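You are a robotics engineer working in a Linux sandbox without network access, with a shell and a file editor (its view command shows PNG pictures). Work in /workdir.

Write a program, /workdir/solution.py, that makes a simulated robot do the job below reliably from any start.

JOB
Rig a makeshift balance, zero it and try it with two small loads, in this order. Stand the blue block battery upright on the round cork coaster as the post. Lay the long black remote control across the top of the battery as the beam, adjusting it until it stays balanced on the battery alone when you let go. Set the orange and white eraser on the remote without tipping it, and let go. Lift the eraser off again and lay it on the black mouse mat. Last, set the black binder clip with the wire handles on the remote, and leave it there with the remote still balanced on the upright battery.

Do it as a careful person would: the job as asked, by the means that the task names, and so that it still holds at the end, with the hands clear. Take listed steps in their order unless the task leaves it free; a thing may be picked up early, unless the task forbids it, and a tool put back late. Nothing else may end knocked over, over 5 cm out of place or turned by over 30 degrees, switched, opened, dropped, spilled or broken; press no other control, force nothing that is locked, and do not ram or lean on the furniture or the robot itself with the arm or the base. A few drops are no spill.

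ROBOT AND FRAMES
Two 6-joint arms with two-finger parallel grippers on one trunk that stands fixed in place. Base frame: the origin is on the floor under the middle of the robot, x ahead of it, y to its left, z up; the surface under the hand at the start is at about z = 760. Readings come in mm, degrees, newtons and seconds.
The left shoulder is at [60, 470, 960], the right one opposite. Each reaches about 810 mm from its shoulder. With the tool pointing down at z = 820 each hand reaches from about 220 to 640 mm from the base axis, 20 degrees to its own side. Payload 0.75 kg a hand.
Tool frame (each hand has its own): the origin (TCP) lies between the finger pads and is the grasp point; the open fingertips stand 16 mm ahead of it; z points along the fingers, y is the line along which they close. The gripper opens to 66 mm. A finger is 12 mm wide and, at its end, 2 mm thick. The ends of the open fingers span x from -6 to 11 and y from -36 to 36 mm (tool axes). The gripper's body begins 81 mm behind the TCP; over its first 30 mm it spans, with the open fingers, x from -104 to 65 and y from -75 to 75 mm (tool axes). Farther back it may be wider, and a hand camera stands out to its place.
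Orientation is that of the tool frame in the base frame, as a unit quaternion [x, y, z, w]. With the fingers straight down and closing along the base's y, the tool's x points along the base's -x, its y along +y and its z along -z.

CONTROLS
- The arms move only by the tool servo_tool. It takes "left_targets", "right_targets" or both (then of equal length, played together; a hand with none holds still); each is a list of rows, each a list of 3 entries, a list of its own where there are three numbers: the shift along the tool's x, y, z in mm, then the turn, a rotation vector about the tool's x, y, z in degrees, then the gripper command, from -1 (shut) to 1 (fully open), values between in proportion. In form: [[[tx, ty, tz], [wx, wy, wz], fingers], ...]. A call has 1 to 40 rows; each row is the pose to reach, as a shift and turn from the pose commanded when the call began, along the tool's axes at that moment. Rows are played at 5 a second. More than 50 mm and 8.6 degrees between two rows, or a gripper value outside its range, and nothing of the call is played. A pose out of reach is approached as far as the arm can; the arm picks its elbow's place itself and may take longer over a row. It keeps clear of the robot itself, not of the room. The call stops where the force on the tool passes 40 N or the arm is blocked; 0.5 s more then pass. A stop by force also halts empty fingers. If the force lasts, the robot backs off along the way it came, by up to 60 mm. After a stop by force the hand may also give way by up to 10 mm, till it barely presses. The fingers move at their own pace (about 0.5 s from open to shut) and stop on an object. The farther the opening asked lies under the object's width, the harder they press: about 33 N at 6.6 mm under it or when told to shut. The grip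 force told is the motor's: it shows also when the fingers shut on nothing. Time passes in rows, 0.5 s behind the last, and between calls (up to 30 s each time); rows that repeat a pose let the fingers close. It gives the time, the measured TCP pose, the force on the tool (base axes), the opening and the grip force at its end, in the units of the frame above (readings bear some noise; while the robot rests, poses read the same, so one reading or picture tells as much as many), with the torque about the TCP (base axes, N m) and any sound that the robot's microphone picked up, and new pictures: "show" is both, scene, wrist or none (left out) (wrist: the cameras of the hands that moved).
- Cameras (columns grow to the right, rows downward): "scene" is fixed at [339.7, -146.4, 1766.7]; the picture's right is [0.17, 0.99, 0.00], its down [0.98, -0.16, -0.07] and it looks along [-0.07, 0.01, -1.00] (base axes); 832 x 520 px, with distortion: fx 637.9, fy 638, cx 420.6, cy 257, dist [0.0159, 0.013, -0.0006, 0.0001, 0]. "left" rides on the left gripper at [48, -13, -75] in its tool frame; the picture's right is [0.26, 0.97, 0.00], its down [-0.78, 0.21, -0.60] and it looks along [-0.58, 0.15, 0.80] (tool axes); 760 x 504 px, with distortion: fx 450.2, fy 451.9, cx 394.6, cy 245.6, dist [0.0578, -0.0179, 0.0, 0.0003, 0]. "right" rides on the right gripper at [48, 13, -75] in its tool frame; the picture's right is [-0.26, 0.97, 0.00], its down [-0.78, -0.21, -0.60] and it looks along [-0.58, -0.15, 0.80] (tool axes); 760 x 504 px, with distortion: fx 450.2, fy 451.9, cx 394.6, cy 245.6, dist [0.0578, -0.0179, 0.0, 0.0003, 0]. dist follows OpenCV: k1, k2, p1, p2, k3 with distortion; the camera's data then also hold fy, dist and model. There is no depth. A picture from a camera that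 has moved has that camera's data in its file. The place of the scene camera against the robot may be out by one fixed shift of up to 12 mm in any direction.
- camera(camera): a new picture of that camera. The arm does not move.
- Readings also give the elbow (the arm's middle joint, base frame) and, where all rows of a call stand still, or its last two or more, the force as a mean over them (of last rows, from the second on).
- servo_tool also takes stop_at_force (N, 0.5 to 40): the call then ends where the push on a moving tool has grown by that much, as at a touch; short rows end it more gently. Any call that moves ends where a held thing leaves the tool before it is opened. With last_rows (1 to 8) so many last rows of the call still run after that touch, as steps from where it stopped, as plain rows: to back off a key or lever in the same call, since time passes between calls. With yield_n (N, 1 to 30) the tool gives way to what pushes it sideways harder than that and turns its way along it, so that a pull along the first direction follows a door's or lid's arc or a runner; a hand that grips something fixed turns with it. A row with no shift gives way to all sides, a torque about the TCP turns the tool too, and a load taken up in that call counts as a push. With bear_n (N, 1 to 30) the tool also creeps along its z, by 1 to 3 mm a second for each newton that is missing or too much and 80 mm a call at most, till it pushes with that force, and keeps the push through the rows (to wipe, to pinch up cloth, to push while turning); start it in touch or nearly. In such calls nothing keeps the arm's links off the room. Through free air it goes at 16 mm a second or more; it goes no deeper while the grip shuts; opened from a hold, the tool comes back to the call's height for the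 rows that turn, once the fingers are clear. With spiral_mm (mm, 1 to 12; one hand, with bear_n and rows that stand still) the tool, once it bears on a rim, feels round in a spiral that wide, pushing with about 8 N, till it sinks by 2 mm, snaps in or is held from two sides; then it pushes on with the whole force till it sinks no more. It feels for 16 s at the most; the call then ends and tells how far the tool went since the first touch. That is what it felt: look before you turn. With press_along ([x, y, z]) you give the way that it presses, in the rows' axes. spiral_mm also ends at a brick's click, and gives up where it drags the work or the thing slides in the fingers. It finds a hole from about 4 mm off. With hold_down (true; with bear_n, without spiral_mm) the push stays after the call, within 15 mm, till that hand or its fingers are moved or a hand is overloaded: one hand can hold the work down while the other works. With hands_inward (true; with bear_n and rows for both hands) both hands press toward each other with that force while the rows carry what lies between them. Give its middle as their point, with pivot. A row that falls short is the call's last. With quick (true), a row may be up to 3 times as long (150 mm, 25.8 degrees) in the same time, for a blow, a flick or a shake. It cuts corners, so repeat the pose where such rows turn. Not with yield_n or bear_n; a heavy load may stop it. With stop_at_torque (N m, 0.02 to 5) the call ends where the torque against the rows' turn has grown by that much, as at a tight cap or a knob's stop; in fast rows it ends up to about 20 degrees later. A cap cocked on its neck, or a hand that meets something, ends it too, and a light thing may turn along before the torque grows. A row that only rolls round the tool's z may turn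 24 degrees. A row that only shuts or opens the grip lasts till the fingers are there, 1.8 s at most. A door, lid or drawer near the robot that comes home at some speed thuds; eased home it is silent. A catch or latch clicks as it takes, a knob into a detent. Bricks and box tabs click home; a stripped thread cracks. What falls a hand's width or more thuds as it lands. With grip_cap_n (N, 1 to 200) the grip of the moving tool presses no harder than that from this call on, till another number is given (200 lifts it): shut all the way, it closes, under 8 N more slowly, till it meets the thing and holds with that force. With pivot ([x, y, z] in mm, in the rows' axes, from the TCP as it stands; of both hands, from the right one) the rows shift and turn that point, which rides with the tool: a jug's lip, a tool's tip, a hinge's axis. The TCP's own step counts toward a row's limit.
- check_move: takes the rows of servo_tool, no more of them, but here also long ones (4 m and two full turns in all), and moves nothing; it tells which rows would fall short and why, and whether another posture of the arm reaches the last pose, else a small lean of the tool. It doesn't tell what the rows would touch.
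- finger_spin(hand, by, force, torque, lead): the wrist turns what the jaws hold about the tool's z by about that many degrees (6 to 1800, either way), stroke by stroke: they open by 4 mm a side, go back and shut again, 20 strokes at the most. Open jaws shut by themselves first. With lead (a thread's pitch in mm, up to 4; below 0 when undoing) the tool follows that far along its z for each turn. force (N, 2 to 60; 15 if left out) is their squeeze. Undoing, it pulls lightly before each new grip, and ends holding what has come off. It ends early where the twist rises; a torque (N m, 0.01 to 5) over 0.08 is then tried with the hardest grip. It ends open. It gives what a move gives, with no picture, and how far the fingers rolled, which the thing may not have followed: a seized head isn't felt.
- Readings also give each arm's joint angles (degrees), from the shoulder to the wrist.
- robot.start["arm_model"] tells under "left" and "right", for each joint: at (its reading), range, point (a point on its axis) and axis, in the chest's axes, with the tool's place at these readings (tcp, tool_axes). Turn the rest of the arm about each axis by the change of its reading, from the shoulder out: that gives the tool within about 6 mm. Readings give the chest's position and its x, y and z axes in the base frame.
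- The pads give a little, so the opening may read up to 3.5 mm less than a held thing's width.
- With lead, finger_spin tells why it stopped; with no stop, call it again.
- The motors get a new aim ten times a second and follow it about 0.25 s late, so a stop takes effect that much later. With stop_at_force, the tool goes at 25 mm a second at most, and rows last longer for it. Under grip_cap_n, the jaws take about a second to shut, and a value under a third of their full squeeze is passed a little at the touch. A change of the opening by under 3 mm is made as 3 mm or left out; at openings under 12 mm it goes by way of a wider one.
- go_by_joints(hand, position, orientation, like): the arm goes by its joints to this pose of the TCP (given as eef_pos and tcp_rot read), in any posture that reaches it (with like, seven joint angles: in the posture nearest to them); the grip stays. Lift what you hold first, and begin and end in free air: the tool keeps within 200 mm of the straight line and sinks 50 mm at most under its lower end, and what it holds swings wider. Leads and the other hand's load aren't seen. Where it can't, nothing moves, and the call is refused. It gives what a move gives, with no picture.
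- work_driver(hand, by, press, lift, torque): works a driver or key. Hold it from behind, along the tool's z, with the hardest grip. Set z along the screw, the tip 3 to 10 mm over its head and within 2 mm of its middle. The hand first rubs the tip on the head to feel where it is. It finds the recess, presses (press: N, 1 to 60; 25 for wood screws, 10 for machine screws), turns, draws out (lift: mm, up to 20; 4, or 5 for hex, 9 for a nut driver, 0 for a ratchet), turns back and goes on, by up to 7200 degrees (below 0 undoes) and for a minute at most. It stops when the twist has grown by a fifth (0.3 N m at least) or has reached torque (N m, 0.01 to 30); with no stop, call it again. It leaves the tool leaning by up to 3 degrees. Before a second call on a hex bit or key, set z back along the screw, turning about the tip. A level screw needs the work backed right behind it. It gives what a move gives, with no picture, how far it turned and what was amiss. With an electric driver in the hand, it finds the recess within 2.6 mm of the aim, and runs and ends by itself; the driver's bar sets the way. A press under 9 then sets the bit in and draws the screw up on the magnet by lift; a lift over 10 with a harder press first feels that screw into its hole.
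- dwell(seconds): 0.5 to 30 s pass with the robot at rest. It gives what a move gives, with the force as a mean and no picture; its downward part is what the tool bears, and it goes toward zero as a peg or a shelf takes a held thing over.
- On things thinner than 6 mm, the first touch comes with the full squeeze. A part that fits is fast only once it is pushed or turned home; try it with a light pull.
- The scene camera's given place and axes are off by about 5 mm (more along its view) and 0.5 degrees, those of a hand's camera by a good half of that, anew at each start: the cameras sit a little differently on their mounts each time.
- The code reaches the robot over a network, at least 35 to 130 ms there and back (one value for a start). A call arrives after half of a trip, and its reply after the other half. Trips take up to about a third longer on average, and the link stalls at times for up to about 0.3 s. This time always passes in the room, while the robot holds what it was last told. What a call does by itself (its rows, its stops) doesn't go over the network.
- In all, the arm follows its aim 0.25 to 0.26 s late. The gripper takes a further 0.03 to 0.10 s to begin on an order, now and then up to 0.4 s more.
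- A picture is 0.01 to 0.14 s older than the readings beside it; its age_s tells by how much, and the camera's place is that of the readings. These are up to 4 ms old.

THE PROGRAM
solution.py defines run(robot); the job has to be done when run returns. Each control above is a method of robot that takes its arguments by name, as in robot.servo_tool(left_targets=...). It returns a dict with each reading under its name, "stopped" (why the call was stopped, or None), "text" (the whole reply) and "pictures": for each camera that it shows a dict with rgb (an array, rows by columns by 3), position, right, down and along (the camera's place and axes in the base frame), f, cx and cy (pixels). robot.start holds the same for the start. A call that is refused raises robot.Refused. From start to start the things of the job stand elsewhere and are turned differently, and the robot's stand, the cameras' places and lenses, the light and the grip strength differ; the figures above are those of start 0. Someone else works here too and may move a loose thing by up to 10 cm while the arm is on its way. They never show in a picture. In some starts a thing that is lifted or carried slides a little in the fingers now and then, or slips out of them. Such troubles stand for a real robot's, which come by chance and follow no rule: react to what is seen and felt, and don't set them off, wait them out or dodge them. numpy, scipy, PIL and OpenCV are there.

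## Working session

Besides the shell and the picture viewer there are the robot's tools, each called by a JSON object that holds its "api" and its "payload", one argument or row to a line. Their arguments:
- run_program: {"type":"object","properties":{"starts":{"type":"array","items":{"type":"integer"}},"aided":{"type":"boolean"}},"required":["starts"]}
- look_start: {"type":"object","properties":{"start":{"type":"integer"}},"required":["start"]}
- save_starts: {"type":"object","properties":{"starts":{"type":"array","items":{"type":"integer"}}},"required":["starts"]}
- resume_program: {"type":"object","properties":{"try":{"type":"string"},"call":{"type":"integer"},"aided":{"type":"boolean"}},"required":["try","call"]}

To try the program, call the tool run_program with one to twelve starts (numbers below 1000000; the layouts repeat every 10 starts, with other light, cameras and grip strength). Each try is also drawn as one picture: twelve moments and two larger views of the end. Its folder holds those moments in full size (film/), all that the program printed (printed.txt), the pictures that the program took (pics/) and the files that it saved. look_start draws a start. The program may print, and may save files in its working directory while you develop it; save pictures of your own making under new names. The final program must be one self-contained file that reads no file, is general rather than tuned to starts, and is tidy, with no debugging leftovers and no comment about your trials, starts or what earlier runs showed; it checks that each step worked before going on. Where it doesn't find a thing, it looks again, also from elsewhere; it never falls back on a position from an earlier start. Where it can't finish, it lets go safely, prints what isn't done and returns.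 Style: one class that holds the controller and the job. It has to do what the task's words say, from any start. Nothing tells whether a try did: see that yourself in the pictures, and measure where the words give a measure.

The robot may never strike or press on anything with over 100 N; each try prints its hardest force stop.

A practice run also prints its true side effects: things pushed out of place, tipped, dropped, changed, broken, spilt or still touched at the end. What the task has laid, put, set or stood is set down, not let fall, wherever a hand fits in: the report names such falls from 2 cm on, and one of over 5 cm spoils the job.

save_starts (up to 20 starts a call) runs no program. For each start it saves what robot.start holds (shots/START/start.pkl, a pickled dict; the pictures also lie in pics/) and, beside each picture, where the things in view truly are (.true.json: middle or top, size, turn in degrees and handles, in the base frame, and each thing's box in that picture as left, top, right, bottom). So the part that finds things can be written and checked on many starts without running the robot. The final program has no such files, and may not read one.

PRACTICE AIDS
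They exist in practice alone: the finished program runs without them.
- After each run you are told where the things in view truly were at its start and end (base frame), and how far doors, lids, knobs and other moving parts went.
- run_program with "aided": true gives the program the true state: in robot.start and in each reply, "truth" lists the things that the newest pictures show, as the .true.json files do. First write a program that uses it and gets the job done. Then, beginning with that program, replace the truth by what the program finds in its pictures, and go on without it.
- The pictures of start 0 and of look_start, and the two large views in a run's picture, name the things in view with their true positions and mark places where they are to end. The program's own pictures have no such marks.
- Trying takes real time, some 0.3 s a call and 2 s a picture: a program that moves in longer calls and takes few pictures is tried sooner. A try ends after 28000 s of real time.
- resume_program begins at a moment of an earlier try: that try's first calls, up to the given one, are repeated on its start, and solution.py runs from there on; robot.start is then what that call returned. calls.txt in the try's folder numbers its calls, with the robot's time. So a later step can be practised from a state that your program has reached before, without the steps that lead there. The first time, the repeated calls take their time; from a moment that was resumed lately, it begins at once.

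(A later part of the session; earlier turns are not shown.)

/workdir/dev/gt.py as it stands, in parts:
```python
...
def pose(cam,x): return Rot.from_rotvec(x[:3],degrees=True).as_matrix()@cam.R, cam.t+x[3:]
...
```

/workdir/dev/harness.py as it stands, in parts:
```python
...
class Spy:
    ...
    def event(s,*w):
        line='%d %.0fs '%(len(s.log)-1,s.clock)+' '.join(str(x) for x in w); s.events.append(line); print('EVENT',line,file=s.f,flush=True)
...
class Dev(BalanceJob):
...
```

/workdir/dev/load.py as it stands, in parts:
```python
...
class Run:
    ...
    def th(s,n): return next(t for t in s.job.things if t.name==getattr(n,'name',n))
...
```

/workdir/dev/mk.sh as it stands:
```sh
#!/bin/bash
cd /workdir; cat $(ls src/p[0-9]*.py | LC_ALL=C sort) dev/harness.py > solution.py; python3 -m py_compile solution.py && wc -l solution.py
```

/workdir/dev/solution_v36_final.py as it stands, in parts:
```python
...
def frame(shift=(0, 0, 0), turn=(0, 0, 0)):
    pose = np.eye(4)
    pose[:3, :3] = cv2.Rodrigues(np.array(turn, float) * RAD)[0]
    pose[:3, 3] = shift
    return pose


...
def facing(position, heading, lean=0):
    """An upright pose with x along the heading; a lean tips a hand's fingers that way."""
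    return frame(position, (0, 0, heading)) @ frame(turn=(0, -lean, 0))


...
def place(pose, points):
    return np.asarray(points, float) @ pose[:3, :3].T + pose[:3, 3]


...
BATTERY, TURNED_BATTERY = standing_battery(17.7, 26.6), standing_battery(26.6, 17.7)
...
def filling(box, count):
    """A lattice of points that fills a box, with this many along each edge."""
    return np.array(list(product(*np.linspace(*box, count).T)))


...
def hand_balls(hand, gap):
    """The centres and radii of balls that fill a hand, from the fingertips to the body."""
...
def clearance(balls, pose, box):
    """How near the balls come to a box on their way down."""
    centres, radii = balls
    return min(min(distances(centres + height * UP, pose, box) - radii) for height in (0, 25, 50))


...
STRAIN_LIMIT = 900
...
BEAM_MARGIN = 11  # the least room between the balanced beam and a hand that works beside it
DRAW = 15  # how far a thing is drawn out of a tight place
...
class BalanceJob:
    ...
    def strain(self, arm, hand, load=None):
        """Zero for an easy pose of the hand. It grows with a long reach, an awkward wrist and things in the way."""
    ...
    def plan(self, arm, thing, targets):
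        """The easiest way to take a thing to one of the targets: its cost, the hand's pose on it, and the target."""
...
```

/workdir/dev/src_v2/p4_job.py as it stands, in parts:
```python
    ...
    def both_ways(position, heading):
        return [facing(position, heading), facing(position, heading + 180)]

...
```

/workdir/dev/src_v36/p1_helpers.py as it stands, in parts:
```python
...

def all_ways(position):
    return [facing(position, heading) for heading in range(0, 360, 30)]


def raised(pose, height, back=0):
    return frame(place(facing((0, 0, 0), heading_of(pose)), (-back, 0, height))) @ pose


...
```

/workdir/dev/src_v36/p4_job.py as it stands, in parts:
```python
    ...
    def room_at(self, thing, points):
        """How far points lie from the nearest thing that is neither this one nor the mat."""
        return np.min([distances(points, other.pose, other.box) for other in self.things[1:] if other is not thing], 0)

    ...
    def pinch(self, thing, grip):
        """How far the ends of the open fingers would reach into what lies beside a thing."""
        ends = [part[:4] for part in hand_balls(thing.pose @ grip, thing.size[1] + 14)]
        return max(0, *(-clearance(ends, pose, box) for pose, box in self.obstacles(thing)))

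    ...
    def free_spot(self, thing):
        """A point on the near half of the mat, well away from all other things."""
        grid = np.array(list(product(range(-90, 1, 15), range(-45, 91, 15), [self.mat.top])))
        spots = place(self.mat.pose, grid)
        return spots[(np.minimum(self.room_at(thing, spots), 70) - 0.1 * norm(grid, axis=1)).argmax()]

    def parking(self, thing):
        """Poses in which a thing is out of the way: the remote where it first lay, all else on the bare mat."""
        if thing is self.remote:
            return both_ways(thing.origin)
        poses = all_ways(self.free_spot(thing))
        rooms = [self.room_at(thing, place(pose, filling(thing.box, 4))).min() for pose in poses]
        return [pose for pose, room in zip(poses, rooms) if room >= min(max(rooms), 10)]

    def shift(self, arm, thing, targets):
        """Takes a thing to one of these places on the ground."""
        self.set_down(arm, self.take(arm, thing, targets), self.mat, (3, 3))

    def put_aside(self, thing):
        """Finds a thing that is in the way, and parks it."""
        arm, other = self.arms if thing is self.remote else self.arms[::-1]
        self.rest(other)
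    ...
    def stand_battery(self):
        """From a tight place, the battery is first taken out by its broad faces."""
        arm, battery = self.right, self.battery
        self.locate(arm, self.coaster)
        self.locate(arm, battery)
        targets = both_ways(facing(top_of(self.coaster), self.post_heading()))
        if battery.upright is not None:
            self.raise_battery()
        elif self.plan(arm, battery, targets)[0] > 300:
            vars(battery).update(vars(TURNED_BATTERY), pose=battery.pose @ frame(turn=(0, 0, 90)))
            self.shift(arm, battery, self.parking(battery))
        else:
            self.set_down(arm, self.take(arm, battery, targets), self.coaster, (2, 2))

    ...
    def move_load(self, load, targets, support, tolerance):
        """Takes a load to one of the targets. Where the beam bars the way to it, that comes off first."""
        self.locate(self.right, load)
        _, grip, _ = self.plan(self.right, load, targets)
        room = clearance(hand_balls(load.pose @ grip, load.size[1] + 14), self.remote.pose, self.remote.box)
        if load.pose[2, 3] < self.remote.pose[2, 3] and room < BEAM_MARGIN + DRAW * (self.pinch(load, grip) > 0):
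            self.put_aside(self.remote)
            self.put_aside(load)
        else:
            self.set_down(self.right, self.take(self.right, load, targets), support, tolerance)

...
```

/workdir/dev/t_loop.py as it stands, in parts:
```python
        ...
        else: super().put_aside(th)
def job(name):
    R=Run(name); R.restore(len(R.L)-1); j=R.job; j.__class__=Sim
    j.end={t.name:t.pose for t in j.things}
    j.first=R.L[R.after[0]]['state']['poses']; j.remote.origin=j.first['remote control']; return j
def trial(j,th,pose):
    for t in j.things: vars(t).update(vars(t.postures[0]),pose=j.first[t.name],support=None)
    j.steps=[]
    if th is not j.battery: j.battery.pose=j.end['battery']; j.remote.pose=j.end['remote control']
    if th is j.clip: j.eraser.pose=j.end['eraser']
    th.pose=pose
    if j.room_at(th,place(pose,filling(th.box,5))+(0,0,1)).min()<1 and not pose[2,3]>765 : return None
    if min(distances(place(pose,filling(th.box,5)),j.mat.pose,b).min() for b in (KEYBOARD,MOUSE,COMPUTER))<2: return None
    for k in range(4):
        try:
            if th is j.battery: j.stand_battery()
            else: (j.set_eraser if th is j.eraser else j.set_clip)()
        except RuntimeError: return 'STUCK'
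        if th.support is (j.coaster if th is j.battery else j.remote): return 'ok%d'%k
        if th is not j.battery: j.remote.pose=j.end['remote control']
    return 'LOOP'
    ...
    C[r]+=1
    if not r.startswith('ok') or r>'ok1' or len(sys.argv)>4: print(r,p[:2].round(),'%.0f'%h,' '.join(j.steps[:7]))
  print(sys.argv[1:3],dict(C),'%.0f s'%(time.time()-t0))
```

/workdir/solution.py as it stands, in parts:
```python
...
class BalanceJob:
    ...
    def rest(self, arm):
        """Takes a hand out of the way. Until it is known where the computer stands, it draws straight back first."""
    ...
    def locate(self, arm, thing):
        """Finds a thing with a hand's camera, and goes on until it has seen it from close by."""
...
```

```bash
cd /workdir && python3 - <<'E'
import re
p='src/p4_job.py'; s=open(p).read()
old=s[s.index("    def parking(self, thing):"):s.index("    def shift(self, arm, thing, targets):")]
new='''    def parking(self, thing):
        """Poses in which a thing is out of the way and easy to take again.

        The remote goes where it first lay, all else on the bare mat.
        """
        if thing is self.remote:
            return both_ways(thing.origin)
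        spot = self.free_spot(thing)
        poses = [pose for heading in range(-45, 46, 15) for pose in both_ways(facing(spot, heading))]
        grips = [facing((0, 0, thing.grip), turn, lean) for turn, lean in product((0, 180), (15, 24))]
        costs = [min(self.strain(self.right, pose @ grip, thing) for grip in grips)
                 + 50 * max(0, 10 - self.room_at(thing, place(pose, filling(thing.box, 4))).min()) for pose in poses]
        return [pose for pose, cost in zip(poses, costs) if cost < min(costs) + 100]

'''
s=s.replace(old,new)
s=s.replace('''            vars(battery).update(vars(TURNED_BATTERY), pose=battery.pose @ frame(turn=(0, 0, 90)))
            self.shift(arm, battery, self.parking(battery))
''','''            turned, *targets = (pose @ frame(turn=(0, 0, 90)) for pose in [battery.pose, *self.parking(battery)])
            vars(battery).update(vars(TURNED_BATTERY), pose=turned)
            self.shift(arm, battery, targets)
''')
s=s.replace('''        _, grip, _ = self.plan(self.right, load, targets)
        room = clearance(hand_balls(load.pose @ grip, load.size[1] + 14), self.remote.pose, self.remote.box)
        if load.pose[2, 3] < self.remote.pose[2, 3] and room < BEAM_MARGIN + DRAW * (self.pinch(load, grip) > 0):
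''','''        cost, grip, _ = self.plan(self.right, load, targets)
        room = clearance(hand_balls(load.pose @ grip, load.size[1] + 14), self.remote.pose, self.remote.box)
        if self.pinch(load, grip):
            barred = room < BEAM_MARGIN + DRAW
        else:
            barred = room < BEAM_MARGIN or cost > STRAIN_LIMIT
        if barred and load.pose[2, 3] < self.remote.pose[2, 3]:
''')
open(p,'w').write(s)
E
(timeout 280 python3 dev/t_loop.py 041_start231 eraser 60 v | grep -v ^ok0 > /tmp/a.txt &  timeout 280 python3 dev/t_loop.py 041_start231 battery 60 v | grep -v ^ok0 > /tmp/b.txt; wait); cat /tmp/a.txt /tmp/b.txt
```

```text
ok1 [-13.00 -54.00] 76 OFF era(268 h76>150 l-12) era(60 h-30>36 l24)
STUCK [ 14.00 -96.00] 59 OFF
ok1 [-84.00 117.00] 130 OFF era(35 h130>-0 l15) era(0 h-0>36 l15)
ok1 [ 1.00 -8.00] 326 OFF era(77 h-34>-0 l15) era(0 h-0>36 l15)
ok1 [  2.00 -32.00] 139 OFF era(98 h-41>-0 l15) era(0 h-0>36 l15)
STUCK [ 15.00 -97.00] 202 OFF
ok1 [ 10.00 -49.00] 297 OFF era(226 h-63>-0 l15) era(0 h-0>36 l15)
ok1 [-96.00 112.00] 300 OFF era(11 h120>-0 l15) era(0 h-0>36 l15)
ok1 [11.00 -3.00] 103 OFF era(274 h103>150 l-6) era(60 h-30>36 l24)
['041_start231', 'eraser'] {'ok0': 51, 'ok1': 7, 'STUCK': 2} 28 s
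ok1 [ -30.00 -104.00] 194 bat(52 h104>90 l-15) bat(0 h-0>38 l15)
ok1 [ 15.00   7.00] 271 bat(210 h1>-60 l15) bat(19 h30>38 l27)
ok1 [ -73.00 -108.00] 259 bat(231 h-11>-60 l30) bat(19 h30>38 l27)
ok1 [ 15.00 -45.00] 230 bat(205 h140>90 l-12) bat(0 h-0>38 l15)
ok1 [-13.00 -54.00] 76 bat(219 h-14>-60 l15) bat(19 h30>38 l27)
ok1 [ 14.00 -96.00] 59 bat(252 h-31>-60 l21) bat(19 h30>38 l27)
ok1 [ 11.00 -31.00] 71 bat(230 h-19>-60 l15) bat(19 h30>38 l27)
ok1 [ 39.00 -54.00] 26 bat(98 h116>75 l-18) bat(11 h-15>38 l15)
ok1 [-43.00 -89.00] 222 bat(149 h132>90 l-12) bat(0 h-0>38 l15)
ok1 [ 15.00 -97.00] 202 bat(93 h112>90 l-21) bat(0 h-0>38 l15)
ok1 [11.00 -3.00] 103 bat(210 h13>-60 l15) bat(19 h30>38 l27)
ok1 [ -20.00 -101.00] 76 bat(223 h-14>-60 l21) bat(19 h30>38 l27)
ok1 [ 20.00 -79.00] 243 bat(242 h-27>-60 l21) bat(19 h30>38 l27)
ok1 [ -50.00 -104.00] 270 bat(272 h-0>-60 l45) bat(19 h30>38 l27)
['041_start231', 'battery'] {'ok1': 14, 'ok0': 46} 23 s
```

```bash
cd /workdir && python3 - <<'E'
p='src/p1_helpers.py'; s=open(p).read()
old=s[s.index("def all_ways(position):"):s.index("def raised(")]
s=s.replace(old,''); open(p,'w').write(s)
p='dev/t_loop.py'; s=open(p).read()
s=s.replace("    th.pose=pose\n","""    th.pose=pose
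    other=j.eraser if th is not j.eraser else j.clip
    if SCAT.random()<.5:
        for _ in range(20):
            other.pose=facing(place(j.mat.pose,SCAT.uniform((-115,-80,3),(20,120,3))),SCAT.uniform(0,360))
            if j.room_at(other,place(other.pose,filling(other.box,5))).min()>3: break
""").replace("def job(name)","SCAT=np.random.default_rng(5)\ndef job(name)")
s=s.replace("' '.join(j.steps[:7]))","' '.join(j.steps[:7]),'| other',place(inv(j.mat.pose),(j.eraser if th is not j.eraser else j.clip).pose[:3,3])[:2].round())")
open(p,'w').write(s)
E
grep -n all_ways src/*.py dev/harness.py dev/stage.py
(for t in eraser clip battery; do for r in 231 230; do timeout 200 python3 dev/t_loop.py 041_start$r $t 90; done; done > /tmp/a.txt 2>&1 & for t in eraser clip battery; do for r in 222 225; do timeout 200 python3 dev/t_loop.py 041_start$r $t 90; done; done > /tmp/b.txt 2>&1; wait); cut -c1-200 /tmp/a.txt /tmp/b.txt
```

```text
STUCK [ 14.00 -96.00] 59 OFF | other [-69.00 106.00]
STUCK [ 15.00 -97.00] 202 OFF | other [-74.00  17.00]
STUCK [ 20.00 -79.00] 243 OFF | other [-90.00 -33.00]
['041_start231', 'eraser'] {'ok0': 78, 'ok1': 9, 'STUCK': 3} 45 s
['041_start230', 'eraser'] {'ok0': 80, 'ok1': 10} 37 s
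STUCK [ 14.00 -96.00] 59 OFF | other [-60.00 -65.00]
STUCK [ 15.00 -97.00] 202 OFF | other [-45.00 -50.00]
STUCK [ 20.00 -79.00] 243 OFF | other [  1.00 -45.00]
['041_start231', 'clip'] {'ok0': 77, 'ok1': 10, 'STUCK': 3} 35 s
['041_start230', 'clip'] {'ok0': 79, 'ok1': 11} 46 s
['041_start231', 'battery'] {'ok1': 19, 'ok0': 71} 54 s
['041_start230', 'battery'] {'ok1': 5, 'ok0': 85} 31 s
['041_start222', 'eraser'] {'ok0': 81, 'ok1': 9} 43 s
['041_start225', 'eraser'] {'ok0': 75, 'ok1': 15} 40 s
['041_start222', 'clip'] {'ok0': 81, 'ok1': 9} 34 s
STUCK [ 33.00 -27.00] 259  | other [-115.00  -23.00]
['041_start225', 'clip'] {'ok0': 77, 'ok1': 12, 'STUCK': 1} 44 s
['041_start222', 'battery'] {'ok1': 8, 'ok0': 82} 42 s
['041_start225', 'battery'] {'ok1': 18, 'ok0': 72} 53 s
```

```bash
cd /workdir && cat dev/stage.py; python3 - <<'E'
import pickle,glob
for d in sorted(glob.glob('/workdir/runs/041_*')):
    L=pickle.load(open(d+'/log.pkl','rb')); print(d[-3:],L[0]['right_eef_pos'],len(L))
E
```

```text
_mr=BalanceJob.make_room
def mr(s,arm,th,grip):
    n=len(s.robot.log); r=_mr(s,arm,th,grip)
    if r:
        s.note('made room',th.name)
        for d in s.robot.log[n:][-14:]:
            if 'left_eef_pos' in d and 'state' in d:
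                a=Record(**vars(arm)); a.load=None; s.take_readings(a,d); s.note('    ',place(inv(d['state']['poses'][th.name]),s.hand(a)[:3,3]),d[arm.name+'_contact_force'],a.gap)
    return r
Dev.make_room=mr
def shove(s,arm,th,side,by):
    """closed fingers push a thing along its y (side=+-1)"""
    s.locate(arm,th); p=th.pose
    g=min((facing((0,-side*(th.size[1]/2+14),4),t,l) for t in (0,180) for l in (0,10,20)),key=lambda g:s.strain(arm,p@g,th))
    s.travel(arm,p@raised(g,50)); s.set_fingers(arm,0); s.settle(arm,p@raised(g,10),(2,2,2)); s.settle(arm,p@g,(1.5,1,1.5))
    thick=2+.42*(min(th.top,13)-4)
    s.move(arm,p@frame((0,side*(14-thick+by-3),0))@g,3); s.settle(arm,p@frame((0,side*(14-thick+by),0))@g,(2,.7,2))
    s.move(arm,raised(s.hand(arm),50),6); s.locate(arm,th); s.note('SHOVED',th.name,place(inv(s.mat.pose),th.pose[:3,3]),heading_of(th.pose))
_lay,_clip=Dev.lay_remote,Dev.set_clip
def lay(s):
    if not getattr(s,'staged',0):
        s.staged=1; s.rest(s.left); e=s.eraser; s.locate(s.right,e)
        t=s.mat.pose@facing((ERX,170-11-GAP-22,3),0); s.shift(s.right,e,both_ways(t)); s.locate(s.right,e)
        shove(s,s.right,e,np.sign(e.pose[1,1]),170-11-GAP-place(inv(s.mat.pose),e.pose[:3,3])[1]); e.origin=e.support=None; s.rest(s.right)
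        r=s.remote; s.locate(s.left,r); x,y,_=place(inv(s.mat.pose),r.pose[:3,3]); gap=-81-(y-170)*.026-x-22.85
        shove(s,s.left,r,np.sign(r.pose[0,1]),gap-RGAP); s.rest(s.left)
    _lay(s)
def clip(s):
    if s.staged==1:
        s.staged=2; c,e=s.clip,s.eraser; s.locate(s.right,e); s.locate(s.right,c)
        side=np.sign(place(inv(e.pose),c.pose[:3,3])[1]); d=11.15+16.3+GAP
        s.shift(s.right,c,both_ways(e.pose@frame((0,side*(d+12),0)))); s.locate(s.right,c)
        shove(s,s.right,c,-side*np.sign(c.pose[:3,1]@e.pose[:3,1]),abs(place(inv(e.pose),c.pose[:3,3])[1])-d); c.origin=c.support=None
        s.note('clip-eraser',place(inv(e.pose),c.pose[:3,3]))
    _clip(s)
Dev.lay_remote,Dev.set_clip=lay,clip
215 [295.6, -194.6, 1000.0] 297
220 [340.3, -243.4, 995.7] 576
222 [357.7, -216.4, 1061.3] 300
223 [265.5, -234.8, 1071.9] 401
224 [264.6, -117.9, 1084.9] 304
225 [297.4, -193.4, 1018.8] 293
226 [302.2, -184.0, 1031.3] 329
227 [296.5, -194.9, 1032.0] 294
228 [295.4, -195.0, 1063.9] 304
229 [347.8, -232.9, 996.9] 373
230 [343.1, -239.0, 1095.0] 295
231 [368.8, -193.8, 1014.6] 314
```

```bash
cd /workdir && cat > dev/stage2.py <<'E'

TRIES=14
STAGE={368.8:('eraser',-1,-45,90),343.1:('binder clip',-1,-30,100),297.4:('battery',-11,-37,271),295.4:('eraser',-90,112,125),296.5:('binder clip',5,-10,300),357.7:('battery',15,-45,230)}
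_prog2=Dev.progress
def prog2(s):
    r=_prog2(s); st=getattr(s,'stage',None)
    if st and r==(1 if st[0]=='battery' else 2):
        s.stage=None; th=next(t for t in s.things if t.name==st[0]); s.locate(s.right,th); old=th.pose
        s.shift(s.right,th,both_ways(s.mat.pose@facing((st[1],st[2],3),st[3]))); s.rest(s.right)
        vars(th).update(pose=old,origin=None,support=None); s.robot.event('STAGED',st)
    return r
Dev.progress=prog2
_init4=Dev.__init__
def init4(s,robot):
    _init4(s,robot); s.stage=STAGE.get(round(robot.start['right_eef_pos'][0],1))
Dev.__init__=init4
E
bash dev/mk.sh && cat dev/stage2.py >> solution.py && python3 -m py_compile solution.py
```

```text
1508 solution.py
```

{"api": "run_program", "payload": {
  "starts": [241,231,230,225,228,227,222],
  "aided": true
}}

```text
start 241: the program ran to its end; ended at 1258 s after 468 calls; force stops 0; side effects: none; picture: runs/043_start241/film.png
truly, at the start (base frame, mm): block battery middle [410.0, -130.0, 787.0], turned -90.0 degrees; coaster middle [430.0, -10.0, 766.0], turned -90.0 degrees; remote control middle [274.0, 205.0, 769.0], turned 5.0 degrees; eraser middle [330.0, 0.0, 769.0], turned -90.0 degrees; mouse mat middle [422.0, -93.0, 761.0], turned -91.0 degrees; binder clip middle [330.0, -110.0, 771.0], turned 0.0 degrees; number pad zero key middle [360.0, 145.0, 785.0], slid to -0.0 (shut 0.0, open 4.0); number pad dot key middle [360.0, 116.0, 785.0], slid to -0.0 (shut 0.0, open 4.0); number pad two key middle [379.0, 135.0, 786.0], slid to -0.0 (shut 0.0, open 4.0); number pad one key middle [379.0, 154.0, 786.0], slid to -0.0 (shut 0.0, open 4.0); number pad three key middle [379.0, 116.0, 786.0], slid to -0.0 (shut 0.0, open 4.0); number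 pad enter key middle [370.0, 97.0, 786.0], slid to -0.0 (shut 0.0, open 4.0); right key middle [359.0, 178.0, 785.0], slid to -0.0 (shut 0.0, open 4.0); number pad five key middle [398.0, 136.0, 787.0], slid to -0.0 (shut 0.0, open 4.0); number pad four key middle [398.0, 155.0, 787.0], slid to -0.0 (shut 0.0, open 4.0); number pad six key middle [398.0, 117.0, 787.0], slid to -0.0 (shut 0.0, open 4.0)
truly, at the end (base frame, mm): block battery middle [430.0, -9.0, 793.0], turned -53.0 degrees; coaster middle [430.0, -10.0, 766.0], turned -90.0 degrees; remote control middle [430.0, -9.0, 826.0], turned -143.0 degrees; eraser middle [423.0, -137.0, 769.0], turned -1.0 degrees; mouse mat middle [422.0, -93.0, 761.0], turned -91.0 degrees; binder clip middle [439.0, -1.0, 841.0], turned -54.0 degrees; fn key middle [358.0, 290.0, 785.0], slid to -0.0 (shut 0.0, open 4.0); menu key middle [359.0, 266.0, 785.0], slid to -0.0 (shut 0.0, open 4.0); comma key middle [377.0, 331.0, 786.0], slid to -0.0 (shut 0.0, open 4.0); second ctrl key middle [359.0, 242.0, 785.0], slid to -0.0 (shut 0.0, open 4.0); second shift key middle [378.0, 257.0, 786.0], slid to -0.0 (shut 0.0, open 4.0); space key middle [357.0, 385.0, 785.0], slid to -0.0 (shut 0.0, open 4.0); l key middle [396.0, 321.0, 787.0], slid to -0.0 (shut 0.0, open 4.0); quote key middle [397.0, 283.0, 787.0], slid to -0.0 (shut 0.0, open 4.0); k key middle [396.0, 340.0, 787.0], slid to -0.0 (shut 0.0, open 4.0); left key middle [359.0, 216.0, 785.0], slid to -0.0 (shut 0.0, open 4.0)
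truly, parts that move: number pad zero key slides from 0 (shut) to 4 (open) mm: -0 at the start, -0 to -0 on the way, -0 at the end; number pad dot key slides from 0 (shut) to 4 (open) mm: -0 at the start, -0 to -0 on the way, -0 at the end; number pad two key slides from 0 (shut) to 4 (open) mm: -0 at the start, -0 to -0 on the way, -0 at the end; number pad one key slides from 0 (shut) to 4 (open) mm: -0 at the start, -0 to -0 on the way, -0 at the end; number pad three key slides from 0 (shut) to 4 (open) mm: -0 at the start, -0 to -0 on the way, -0 at the end; number pad enter key slides from 0 (shut) to 4 (open) mm: -0 at the start, -0 to -0 on the way, -0 at the end; right key slides from 0 (shut) to 4 (open) mm: -0 at the start, -0 to -0 on the way, -0 at the end; number pad five key slides from 0 (shut) to 4 (open) mm: -0 at the start, -0 to -0 on the way, -0 at the end
key 265.0
Setback: stopped in row 10 (left hand): the held thing left the tool; the commanded pose is now the measured one
Setback: stopped in row 25 (right hand): the held thing left the tool; the commanded pose is now the measured one
Setback: the eraser is not where it was
Setback: stopped in row 8 (left hand): the held thing left the tool; the commanded pose is now the measured one
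The job is done.
calls 469 pictures 102 real 1391 s events 14

start 231: the program ran to its end; ended at 1069 s after 490 calls; force stops 0; side effects: none; picture: runs/043_start231/film.png
truly, at the start (base frame, mm): block battery middle [410.0, -130.0, 787.0], turned -90.0 degrees; coaster middle [430.0, -10.0, 766.0], turned -90.0 degrees; remote control middle [274.0, 205.0, 769.0], turned 5.0 degrees; eraser middle [330.0, 0.0, 769.0], turned -90.0 degrees; mouse mat middle [421.0, -93.0, 761.0], turned -91.0 degrees; binder clip middle [330.0, -110.0, 771.0], turned 0.0 degrees; computer glass door middle [549.0, -281.0, 996.0], turned to 0.0 degrees (shut 0.0, open 48.0); number pad dot key middle [360.0, 116.0, 785.0], slid to -0.0 (shut 0.0, open 4.0); number pad zero key middle [360.0, 145.0, 785.0], slid to -0.0 (shut 0.0, open 4.0); number pad two key middle [379.0, 135.0, 786.0], slid to -0.0 (shut 0.0, open 4.0); number pad three key middle [379.0, 116.0, 786.0], slid to -0.0 (shut 0.0, open 4.0); number pad enter key middle [370.0, 97.0, 786.0], slid to -0.0 (shut 0.0, open 4.0); number pad one key middle [379.0, 154.0, 786.0], slid to -0.0 (shut 0.0, open 4.0); right key middle [359.0, 178.0, 785.0], slid to -0.0 (shut 0.0, open 4.0); number pad five key middle [398.0, 135.0, 787.0], slid to -0.0 (shut 0.0, open 4.0); number pad six key middle [398.0, 116.0, 787.0], slid to -0.0 (shut 0.0, open 4.0)
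truly, at the end (base frame, mm): block battery middle [431.0, -10.0, 793.0], turned -50.0 degrees; coaster middle [431.0, -10.0, 766.0], turned -90.0 degrees; remote control middle [430.0, -10.0, 826.0], turned 40.0 degrees; eraser middle [423.0, -138.0, 769.0], turned 0.0 degrees; mouse mat middle [422.0, -93.0, 761.0], turned -91.0 degrees; binder clip middle [439.0, -2.0, 841.0], turned -50.0 degrees; second alt key middle [358.0, 314.0, 785.0], slid to -0.0 (shut 0.0, open 4.0); fn key middle [358.0, 290.0, 785.0], slid to -0.0 (shut 0.0, open 4.0); menu key middle [359.0, 266.0, 785.0], slid to -0.0 (shut 0.0, open 4.0); dot key middle [377.0, 312.0, 786.0], slid to -0.0 (shut 0.0, open 4.0); slash key middle [377.0, 292.0, 786.0], slid to -0.0 (shut 0.0, open 4.0); comma key middle [377.0, 331.0, 786.0], slid to -0.0 (shut 0.0, open 4.0); second ctrl key middle [359.0, 242.0, 785.0], slid to -0.0 (shut 0.0, open 4.0); m key middle [377.0, 350.0, 786.0], slid to -0.0 (shut 0.0, open 4.0); second shift key middle [378.0, 257.0, 786.0], slid to -0.0 (shut 0.0, open 4.0); space key middle [358.0, 385.0, 785.0], slid to -0.0 (shut 0.0, open 4.0)
truly, parts that move: computer glass door turns from 0 (shut) to 48 (open) degrees: 0 at the start, 0 to 0 on the way, 0 at the end; number pad dot key slides from 0 (shut) to 4 (open) mm: -0 at the start, -0 to -0 on the way, -0 at the end; number pad zero key slides from 0 (shut) to 4 (open) mm: -0 at the start, -0 to -0 on the way, -0 at the end; number pad two key slides from 0 (shut) to 4 (open) mm: -0 at the start, -0 to -0 on the way, -0 at the end; number pad three key slides from 0 (shut) to 4 (open) mm: -0 at the start, -0 to -0 on the way, -0 at the end; number pad enter key slides from 0 (shut) to 4 (open) mm: -0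 at the start, -0 to -0 on the way, -0 at the end; number pad one key slides from 0 (shut) to 4 (open) mm: -0 at the start, -0 to -0 on the way, -0 at the end; right key slides from 0 (shut) to 4 (open) mm: -0 at the start, -0 to -0 on the way, -0 at the end
key 368.8
The job is done.
calls 491 pictures 92 real 1135 s events 1

start 230: the program ran to its end; ended at 1226 s after 564 calls; force stops 0; side effects: none; picture: runs/043_start230/film.png
truly, at the start (base frame, mm): block battery middle [410.0, -180.0, 787.0], turned -90.0 degrees; coaster middle [430.0, -60.0, 766.0], turned -90.0 degrees; remote control middle [290.0, 168.0, 769.0], turned 175.0 degrees; eraser middle [330.0, -50.0, 769.0], turned -90.0 degrees; mouse mat middle [421.0, -143.0, 761.0], turned -91.0 degrees; binder clip middle [330.0, -160.0, 771.0], turned 0.0 degrees; number pad zero key middle [360.0, 95.0, 785.0], slid to -0.0 (shut 0.0, open 4.0); number pad dot key middle [360.0, 66.0, 785.0], slid to -0.0 (shut 0.0, open 4.0); number pad two key middle [379.0, 85.0, 786.0], slid to -0.0 (shut 0.0, open 4.0); number pad three key middle [379.0, 66.0, 786.0], slid to -0.0 (shut 0.0, open 4.0); number pad one key middle [379.0, 104.0, 786.0], slid to -0.0 (shut 0.0, open 4.0); number pad enter key middle [370.0, 47.0, 786.0], slid to -0.0 (shut 0.0, open 4.0); number pad five key middle [398.0, 85.0, 787.0], slid to -0.0 (shut 0.0, open 4.0); number pad six key middle [398.0, 66.0, 787.0], slid to -0.0 (shut 0.0, open 4.0); right key middle [359.0, 128.0, 785.0], slid to -0.0 (shut 0.0, open 4.0); number pad four key middle [398.0, 105.0, 787.0], slid to -0.0 (shut 0.0, open 4.0)
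truly, at the end (base frame, mm): block battery middle [431.0, -66.0, 793.0], turned -56.0 degrees; coaster middle [430.0, -65.0, 766.0], turned -90.0 degrees; remote control middle [431.0, -65.0, 826.0], turned -146.0 degrees; eraser middle [428.0, -185.0, 774.0], turned 178.0 degrees; mouse mat middle [421.0, -148.0, 761.0], turned -91.0 degrees; binder clip middle [443.0, -58.0, 841.0], turned -56.0 degrees; space key middle [358.0, 335.0, 785.0], slid to -0.0 (shut 0.0, open 4.0); second alt key middle [358.0, 264.0, 785.0], slid to -0.0 (shut 0.0, open 4.0); n key middle [377.0, 319.0, 786.0], slid to -0.0 (shut 0.0, open 4.0); m key middle [377.0, 300.0, 786.0], slid to -0.0 (shut 0.0, open 4.0); b key middle [377.0, 338.0, 786.0], slid to -0.0 (shut 0.0, open 4.0); comma key middle [377.0, 281.0, 786.0], slid to -0.0 (shut 0.0, open 4.0); fn key middle [358.0, 240.0, 785.0], slid to -0.0 (shut 0.0, open 4.0); v key middle [376.0, 357.0, 786.0], slid to -0.0 (shut 0.0, open 4.0); dot key middle [377.0, 262.0, 786.0], slid to -0.0 (shut 0.0, open 4.0); j key middle [396.0, 309.0, 787.0], slid to -0.0 (shut 0.0, open 4.0)
truly, parts that move: number pad zero key slides from 0 (shut) to 4 (open) mm: -0 at the start, -0 to -0 on the way, -0 at the end; number pad dot key slides from 0 (shut) to 4 (open) mm: -0 at the start, -0 to -0 on the way, -0 at the end; number pad two key slides from 0 (shut) to 4 (open) mm: -0 at the start, -0 to -0 on the way, -0 at the end; number pad three key slides from 0 (shut) to 4 (open) mm: -0 at the start, -0 to -0 on the way, -0 at the end; number pad one key slides from 0 (shut) to 4 (open) mm: -0 at the start, -0 to -0 on the way, -0 at the end; number pad enter key slides from 0 (shut) to 4 (open) mm: -0 at the start, -0 to -0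 on the way, -0 at the end; number pad five key slides from 0 (shut) to 4 (open) mm: -0 at the start, -0 to -0 on the way, -0 at the end; number pad six key slides from 0 (shut) to 4 (open) mm: -0 at the start, -0 to -0 on the way, -0 at the end
key 343.1
Setback: something holds the right hand up
Setback: the right arm fell short
Setback: the fingers did not close on the sides of the eraser
Setback: the fingers did not close on the sides of the eraser
Setback: the eraser is not where it was
The job is done.
calls 565 pictures 93 real 1468 s events 33

start 225: the program ran to its end; ended at 799 s after 368 calls; force stops 0; side effects: none; picture: runs/043_start225/film.png
truly, at the start (base frame, mm): block battery middle [460.0, -130.0, 787.0], turned -90.0 degrees; coaster middle [480.0, -10.0, 766.0], turned -90.0 degrees; remote control middle [336.0, 164.0, 769.0], turned -179.0 degrees; eraser middle [380.0, 0.0, 769.0], turned -90.0 degrees; mouse mat middle [471.0, -93.0, 761.0], turned -91.0 degrees; binder clip middle [380.0, -110.0, 771.0], turned 0.0 degrees; number pad dot key middle [410.0, 116.0, 785.0], slid to -0.0 (shut 0.0, open 4.0); number pad enter key middle [420.0, 97.0, 786.0], slid to -0.0 (shut 0.0, open 4.0); number pad zero key middle [410.0, 145.0, 785.0], slid to -0.0 (shut 0.0, open 4.0); number pad three key middle [429.0, 116.0, 786.0], slid to -0.0 (shut 0.0, open 4.0); number pad two key middle [429.0, 135.0, 786.0], slid to -0.0 (shut 0.0, open 4.0); number pad one key middle [429.0, 154.0, 786.0], slid to -0.0 (shut 0.0, open 4.0); right key middle [409.0, 178.0, 785.0], slid to -0.0 (shut 0.0, open 4.0); number pad six key middle [448.0, 116.0, 787.0], slid to -0.0 (shut 0.0, open 4.0); number pad plus key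 middle [458.0, 97.0, 788.0], slid to -0.0 (shut 0.0, open 4.0); number pad five key middle [448.0, 135.0, 787.0], slid to -0.0 (shut 0.0, open 4.0)
truly, at the end (base frame, mm): block battery middle [481.0, -9.0, 793.0], turned 131.0 degrees; coaster middle [481.0, -10.0, 766.0], turned -90.0 degrees; remote control middle [479.0, -9.0, 826.0], turned -140.0 degrees; eraser middle [472.0, -137.0, 769.0], turned 179.0 degrees; mouse mat middle [472.0, -92.0, 761.0], turned -91.0 degrees; binder clip middle [490.0, -1.0, 841.0], turned -50.0 degrees; second alt key middle [408.0, 314.0, 785.0], slid to -0.0 (shut 0.0, open 4.0); fn key middle [408.0, 290.0, 785.0], slid to -0.0 (shut 0.0, open 4.0); menu key middle [409.0, 266.0, 785.0], slid to -0.0 (shut 0.0, open 4.0); second ctrl key middle [409.0, 242.0, 785.0], slid to -0.0 (shut 0.0, open 4.0); dot key middle [427.0, 311.0, 786.0], slid to -0.0 (shut 0.0, open 4.0); slash key middle [427.0, 292.0, 786.0], slid to -0.0 (shut 0.0, open 4.0); comma key middle [427.0, 331.0, 786.0], slid to -0.0 (shut 0.0, open 4.0); space key middle [408.0, 385.0, 785.0], slid to -0.0 (shut 0.0, open 4.0); m key middle [427.0, 350.0, 786.0], slid to -0.0 (shut 0.0, open 4.0); second shift key middle [428.0, 257.0, 786.0], slid to -0.0 (shut 0.0, open 4.0)
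truly, parts that move: number pad dot key slides from 0 (shut) to 4 (open) mm: -0 at the start, -0 to -0 on the way, -0 at the end; number pad enter key slides from 0 (shut) to 4 (open) mm: -0 at the start, -0 to -0 on the way, -0 at the end; number pad zero key slides from 0 (shut) to 4 (open) mm: -0 at the start, -0 to -0 on the way, -0 at the end; number pad three key slides from 0 (shut) to 4 (open) mm: -0 at the start, -0 to -0 on the way, -0 at the end; number pad two key slides from 0 (shut) to 4 (open) mm: -0 at the start, -0 to -0 on the way, -0 at the end; number pad one key slides from 0 (shut) to 4 (open) mm: -0 at the start, -0 to -0 on the way, -0 at the end; right key slides from 0 (shut) to 4 (open) mm: -0 at the start, -0 to -0 on the way, -0 at the end; number pad six key slides from 0 (shut) to 4 (open) mm: -0 at the start, -0 to -0 on the way, -0 at the end
key 297.4
The job is done.
calls 369 pictures 74 real 866 s events 3

start 228: the program ran to its end; ended at 979 s after 454 calls; force stops 0; side effects: none; picture: runs/043_start228/film.png
truly, at the start (base frame, mm): block battery middle [460.0, -130.0, 787.0], turned -90.0 degrees; coaster middle [480.0, -10.0, 766.0], turned -90.0 degrees; remote control middle [329.0, 173.0, 769.0], turned -169.0 degrees; eraser middle [380.0, 0.0, 769.0], turned -90.0 degrees; mouse mat middle [471.0, -93.0, 761.0], turned -91.0 degrees; binder clip middle [380.0, -110.0, 771.0], turned 0.0 degrees; number pad dot key middle [410.0, 116.0, 785.0], slid to -0.0 (shut 0.0, open 4.0); number pad zero key middle [410.0, 145.0, 785.0], slid to -0.0 (shut 0.0, open 4.0); number pad enter key middle [420.0, 97.0, 786.0], slid to -0.0 (shut 0.0, open 4.0); right key middle [409.0, 178.0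, 785.0], slid to -0.0 (shut 0.0, open 4.0); number pad three key middle [429.0, 116.0, 786.0], slid to -0.0 (shut 0.0, open 4.0); number pad two key middle [429.0, 135.0, 786.0], slid to -0.0 (shut 0.0, open 4.0); number pad one key middle [429.0, 154.0, 786.0], slid to -0.0 (shut 0.0, open 4.0); down key middle [409.0, 197.0, 785.0], slid to -0.0 (shut 0.0, open 4.0); computer glass door middle [599.0, -281.0, 996.0], turned to 0.0 degrees (shut 0.0, open 48.0); number pad six key middle [448.0, 116.0, 787.0], slid to -0.0 (shut 0.0, open 4.0)
truly, at the end (base frame, mm): block battery middle [482.0, -9.0, 793.0], turned -49.0 degrees; coaster middle [482.0, -9.0, 766.0], turned -90.0 degrees; remote control middle [482.0, -9.0, 826.0], turned -139.0 degrees; eraser middle [471.0, -139.0, 769.0], turned 180.0 degrees; mouse mat middle [472.0, -91.0, 761.0], turned -92.0 degrees; binder clip middle [492.0, -1.0, 841.0], turned -49.0 degrees; second alt key middle [408.0, 314.0, 785.0], slid to -0.0 (shut 0.0, open 4.0); fn key middle [408.0, 290.0, 785.0], slid to -0.0 (shut 0.0, open 4.0); menu key middle [409.0, 266.0, 785.0], slid to -0.0 (shut 0.0, open 4.0); second ctrl key middle [409.0, 242.0, 785.0], slid to -0.0 (shut 0.0, open 4.0); dot key middle [427.0, 311.0, 786.0], slid to -0.0 (shut 0.0, open 4.0); slash key middle [427.0, 292.0, 786.0], slid to -0.0 (shut 0.0, open 4.0); comma key middle [427.0, 331.0, 786.0], slid to -0.0 (shut 0.0, open 4.0); space key middle [408.0, 385.0, 785.0], slid to -0.0 (shut 0.0, open 4.0); m key middle [427.0, 350.0, 786.0], slid to -0.0 (shut 0.0, open 4.0); second shift key middle [428.0, 257.0, 786.0], slid to -0.0 (shut 0.0, open 4.0)
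truly, parts that move: number pad dot key slides from 0 (shut) to 4 (open) mm: -0 at the start, -0 to -0 on the way, -0 at the end; number pad zero key slides from 0 (shut) to 4 (open) mm: -0 at the start, -0 to -0 on the way, -0 at the end; number pad enter key slides from 0 (shut) to 4 (open) mm: -0 at the start, -0 to -0 on the way, -0 at the end; right key slides from 0 (shut) to 4 (open) mm: -0 at the start, -0 to -0 on the way, -0 at the end; number pad three key slides from 0 (shut) to 4 (open) mm: -0 at the start, -0 to -0 on the way, -0 at the end; number pad two key slides from 0 (shut) to 4 (open) mm: -0 at the start, -0 to -0 on the way, -0 at the end; number pad one key slides from 0 (shut) to 4 (open) mm: -0 at the start, -0 to -0 on the way, -0 at the end; down key slides from 0 (shut) to 4 (open) mm: -0 at the start, -0 to -0 on the way, -0 at the end
key 295.4
Setback: stopped in row 13 (right hand): the held thing left the tool; the commanded pose is now the measured one
The job is done.
calls 455 pictures 89 real 1055 s events 10

start 227: the program ran to its end; ended at 1694 s after 784 calls; force stops 0; side effects: none; picture: runs/043_start227/film.png
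truly, at the start (base frame, mm): block battery middle [460.0, -130.0, 787.0], turned -90.0 degrees; coaster middle [480.0, -10.0, 766.0], turned -90.0 degrees; remote control middle [330.0, 177.0, 769.0], turned 5.0 degrees; eraser middle [380.0, 0.0, 769.0], turned -90.0 degrees; mouse mat middle [471.0, -93.0, 761.0], turned -91.0 degrees; binder clip middle [380.0, -110.0, 771.0], turned 0.0 degrees; computer glass door middle [599.0, -281.0, 996.0], turned to 0.0 degrees (shut 0.0, open 48.0); number pad dot key middle [410.0, 116.0, 785.0], slid to -0.0 (shut 0.0, open 4.0); number pad enter key middle [420.0, 97.0, 786.0], slid to -0.0 (shut 0.0, open 4.0); number pad zero key middle [410.0, 145.0, 785.0], slid to -0.0 (shut 0.0, open 4.0); number pad three key middle [429.0, 116.0, 786.0], slid to -0.0 (shut 0.0, open 4.0); number pad two key middle [429.0, 135.0, 786.0], slid to -0.0 (shut 0.0, open 4.0); back thumb button middle [539.0, -157.0, 784.0], slid to -0.0 (shut 0.0, open 1.0); forward thumb button middle [538.0, -141.0, 784.0], slid to -0.0 (shut 0.0, open 1.0); number pad six key middle [448.0, 116.0, 787.0], slid to -0.0 (shut 0.0, open 4.0); number pad one key middle [429.0, 154.0, 786.0], slid to -0.0 (shut 0.0, open 4.0)
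truly, at the end (base frame, mm): block battery middle [480.0, -6.0, 793.0], turned -46.0 degrees; coaster middle [480.0, -9.0, 766.0], turned -90.0 degrees; remote control middle [480.0, -7.0, 826.0], turned 44.0 degrees; eraser middle [474.0, -137.0, 769.0], turned 0.0 degrees; mouse mat middle [472.0, -92.0, 761.0], turned -91.0 degrees; binder clip middle [491.0, 3.0, 841.0], turned -46.0 degrees; second alt key middle [408.0, 314.0, 785.0], slid to -0.0 (shut 0.0, open 4.0); fn key middle [408.0, 290.0, 785.0], slid to -0.0 (shut 0.0, open 4.0); menu key middle [409.0, 266.0, 785.0], slid to -0.0 (shut 0.0, open 4.0); second ctrl key middle [409.0, 242.0, 785.0], slid to -0.0 (shut 0.0, open 4.0); dot key middle [427.0, 311.0, 786.0], slid to -0.0 (shut 0.0, open 4.0); slash key middle [427.0, 292.0, 786.0], slid to -0.0 (shut 0.0, open 4.0); comma key middle [427.0, 331.0, 786.0], slid to -0.0 (shut 0.0, open 4.0); space key middle [408.0, 385.0, 785.0], slid to -0.0 (shut 0.0, open 4.0); m key middle [427.0, 350.0, 786.0], slid to -0.0 (shut 0.0, open 4.0); second shift key middle [428.0, 257.0, 786.0], slid to -0.0 (shut 0.0, open 4.0)
truly, parts that move: computer glass door turns from 0 (shut) to 48 (open) degrees: 0 at the start, 0 to 0 on the way, 0 at the end; number pad dot key slides from 0 (shut) to 4 (open) mm: -0 at the start, -0 to -0 on the way, -0 at the end; number pad enter key slides from 0 (shut) to 4 (open) mm: -0 at the start, -0 to -0 on the way, -0 at the end; number pad zero key slides from 0 (shut) to 4 (open) mm: -0 at the start, -0 to -0 on the way, -0 at the end; number pad three key slides from 0 (shut) to 4 (open) mm: -0 at the start, -0 to -0 on the way, -0 at the end; number pad two key slides from 0 (shut) to 4 (open) mm: -0 at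 the start, -0 to -0 on the way, -0 at the end; back thumb button slides from 0 (shut) to 1 (open) mm: -0 at the start, -0 to -0 on the way, -0 at the end; forward thumb button slides from 0 (shut) to 1 (open) mm: -0 at the start, -0 to -0 on the way, -0 at the end
key 296.5
Setback: stopped in row 9 (left hand): the held thing left the tool; the commanded pose is now the measured one
Setback: stopped in row 21 (right hand): the held thing left the tool; the commanded pose is now the measured one
The job is done.
calls 785 pictures 146 real 1938 s events 12

start 222: the program ran to its end; ended at 719 s after 334 calls; force stops 0; side effects: none; picture: runs/043_start222/film.png
truly, at the start (base frame, mm): block battery middle [460.0, -180.0, 787.0], turned -90.0 degrees; coaster middle [480.0, -60.0, 766.0], turned -90.0 degrees; remote control middle [323.0, 170.0, 769.0], turned -175.0 degrees; eraser middle [380.0, -50.0, 769.0], turned -90.0 degrees; mouse mat middle [471.0, -143.0, 761.0], turned -91.0 degrees; binder clip middle [380.0, -160.0, 771.0], turned 0.0 degrees; computer glass door middle [599.0, -331.0, 996.0], turned to 0.0 degrees (shut 0.0, open 48.0); number pad dot key middle [410.0, 66.0, 785.0], slid to -0.0 (shut 0.0, open 4.0); number pad zero key middle [410.0, 95.0, 785.0], slid to -0.0 (shut 0.0, open 4.0); number pad enter key middle [420.0, 47.0, 786.0], slid to -0.0 (shut 0.0, open 4.0); right key middle [409.0, 128.0, 785.0], slid to -0.0 (shut 0.0, open 4.0); number pad three key middle [429.0, 66.0, 786.0], slid to -0.0 (shut 0.0, open 4.0); number pad two key middle [429.0, 85.0, 786.0], slid to -0.0 (shut 0.0, open 4.0); down key middle [409.0, 147.0, 785.0], slid to -0.0 (shut 0.0, open 4.0); number pad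 one key middle [429.0, 104.0, 786.0], slid to -0.0 (shut 0.0, open 4.0); left key middle [409.0, 166.0, 785.0], slid to -0.0 (shut 0.0, open 4.0)
truly, at the end (base frame, mm): block battery middle [481.0, -59.0, 793.0], turned -52.0 degrees; coaster middle [480.0, -60.0, 766.0], turned -90.0 degrees; remote control middle [480.0, -57.0, 826.0], turned -142.0 degrees; eraser middle [470.0, -189.0, 769.0], turned 179.0 degrees; mouse mat middle [472.0, -142.0, 761.0], turned -91.0 degrees; binder clip middle [490.0, -50.0, 841.0], turned -52.0 degrees; space key middle [408.0, 335.0, 785.0], slid to -0.0 (shut 0.0, open 4.0); second alt key middle [408.0, 264.0, 785.0], slid to -0.0 (shut 0.0, open 4.0); fn key middle [408.0, 240.0, 785.0], slid to -0.0 (shut 0.0, open 4.0); n key middle [427.0, 319.0, 786.0], slid to -0.0 (shut 0.0, open 4.0); m key middle [427.0, 300.0, 786.0], slid to -0.0 (shut 0.0, open 4.0); b key middle [427.0, 338.0, 786.0], slid to -0.0 (shut 0.0, open 4.0); comma key middle [427.0, 281.0, 786.0], slid to -0.0 (shut 0.0, open 4.0); v key middle [426.0, 357.0, 786.0], slid to -0.0 (shut 0.0, open 4.0); dot key middle [427.0, 261.0, 786.0], slid to -0.0 (shut 0.0, open 4.0); menu key middle [409.0, 216.0, 785.0], slid to -0.0 (shut 0.0, open 4.0)
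truly, parts that move: computer glass door turns from 0 (shut) to 48 (open) degrees: 0 at the start, 0 to 0 on the way, 0 at the end; number pad dot key slides from 0 (shut) to 4 (open) mm: -0 at the start, -0 to -0 on the way, -0 at the end; number pad zero key slides from 0 (shut) to 4 (open) mm: -0 at the start, -0 to -0 on the way, -0 at the end; number pad enter key slides from 0 (shut) to 4 (open) mm: -0 at the start, -0 to -0 on the way, -0 at the end; right key slides from 0 (shut) to 4 (open) mm: -0 at the start, -0 to -0 on the way, -0 at the end; number pad three key slides from 0 (shut) to 4 (open) mm: -0 at the start, -0 to -0 on the way, -0 at the end; number pad two key slides from 0 (shut) to 4 (open) mm: -0 at the start, -0 to -0 on the way, -0 at the end; down key slides from 0 (shut) to 4 (open) mm: -0 at the start, -0 to -0 on the way, -0 at the end
key 357.7
The job is done.
calls 335 pictures 67 real 796 s events 1
```

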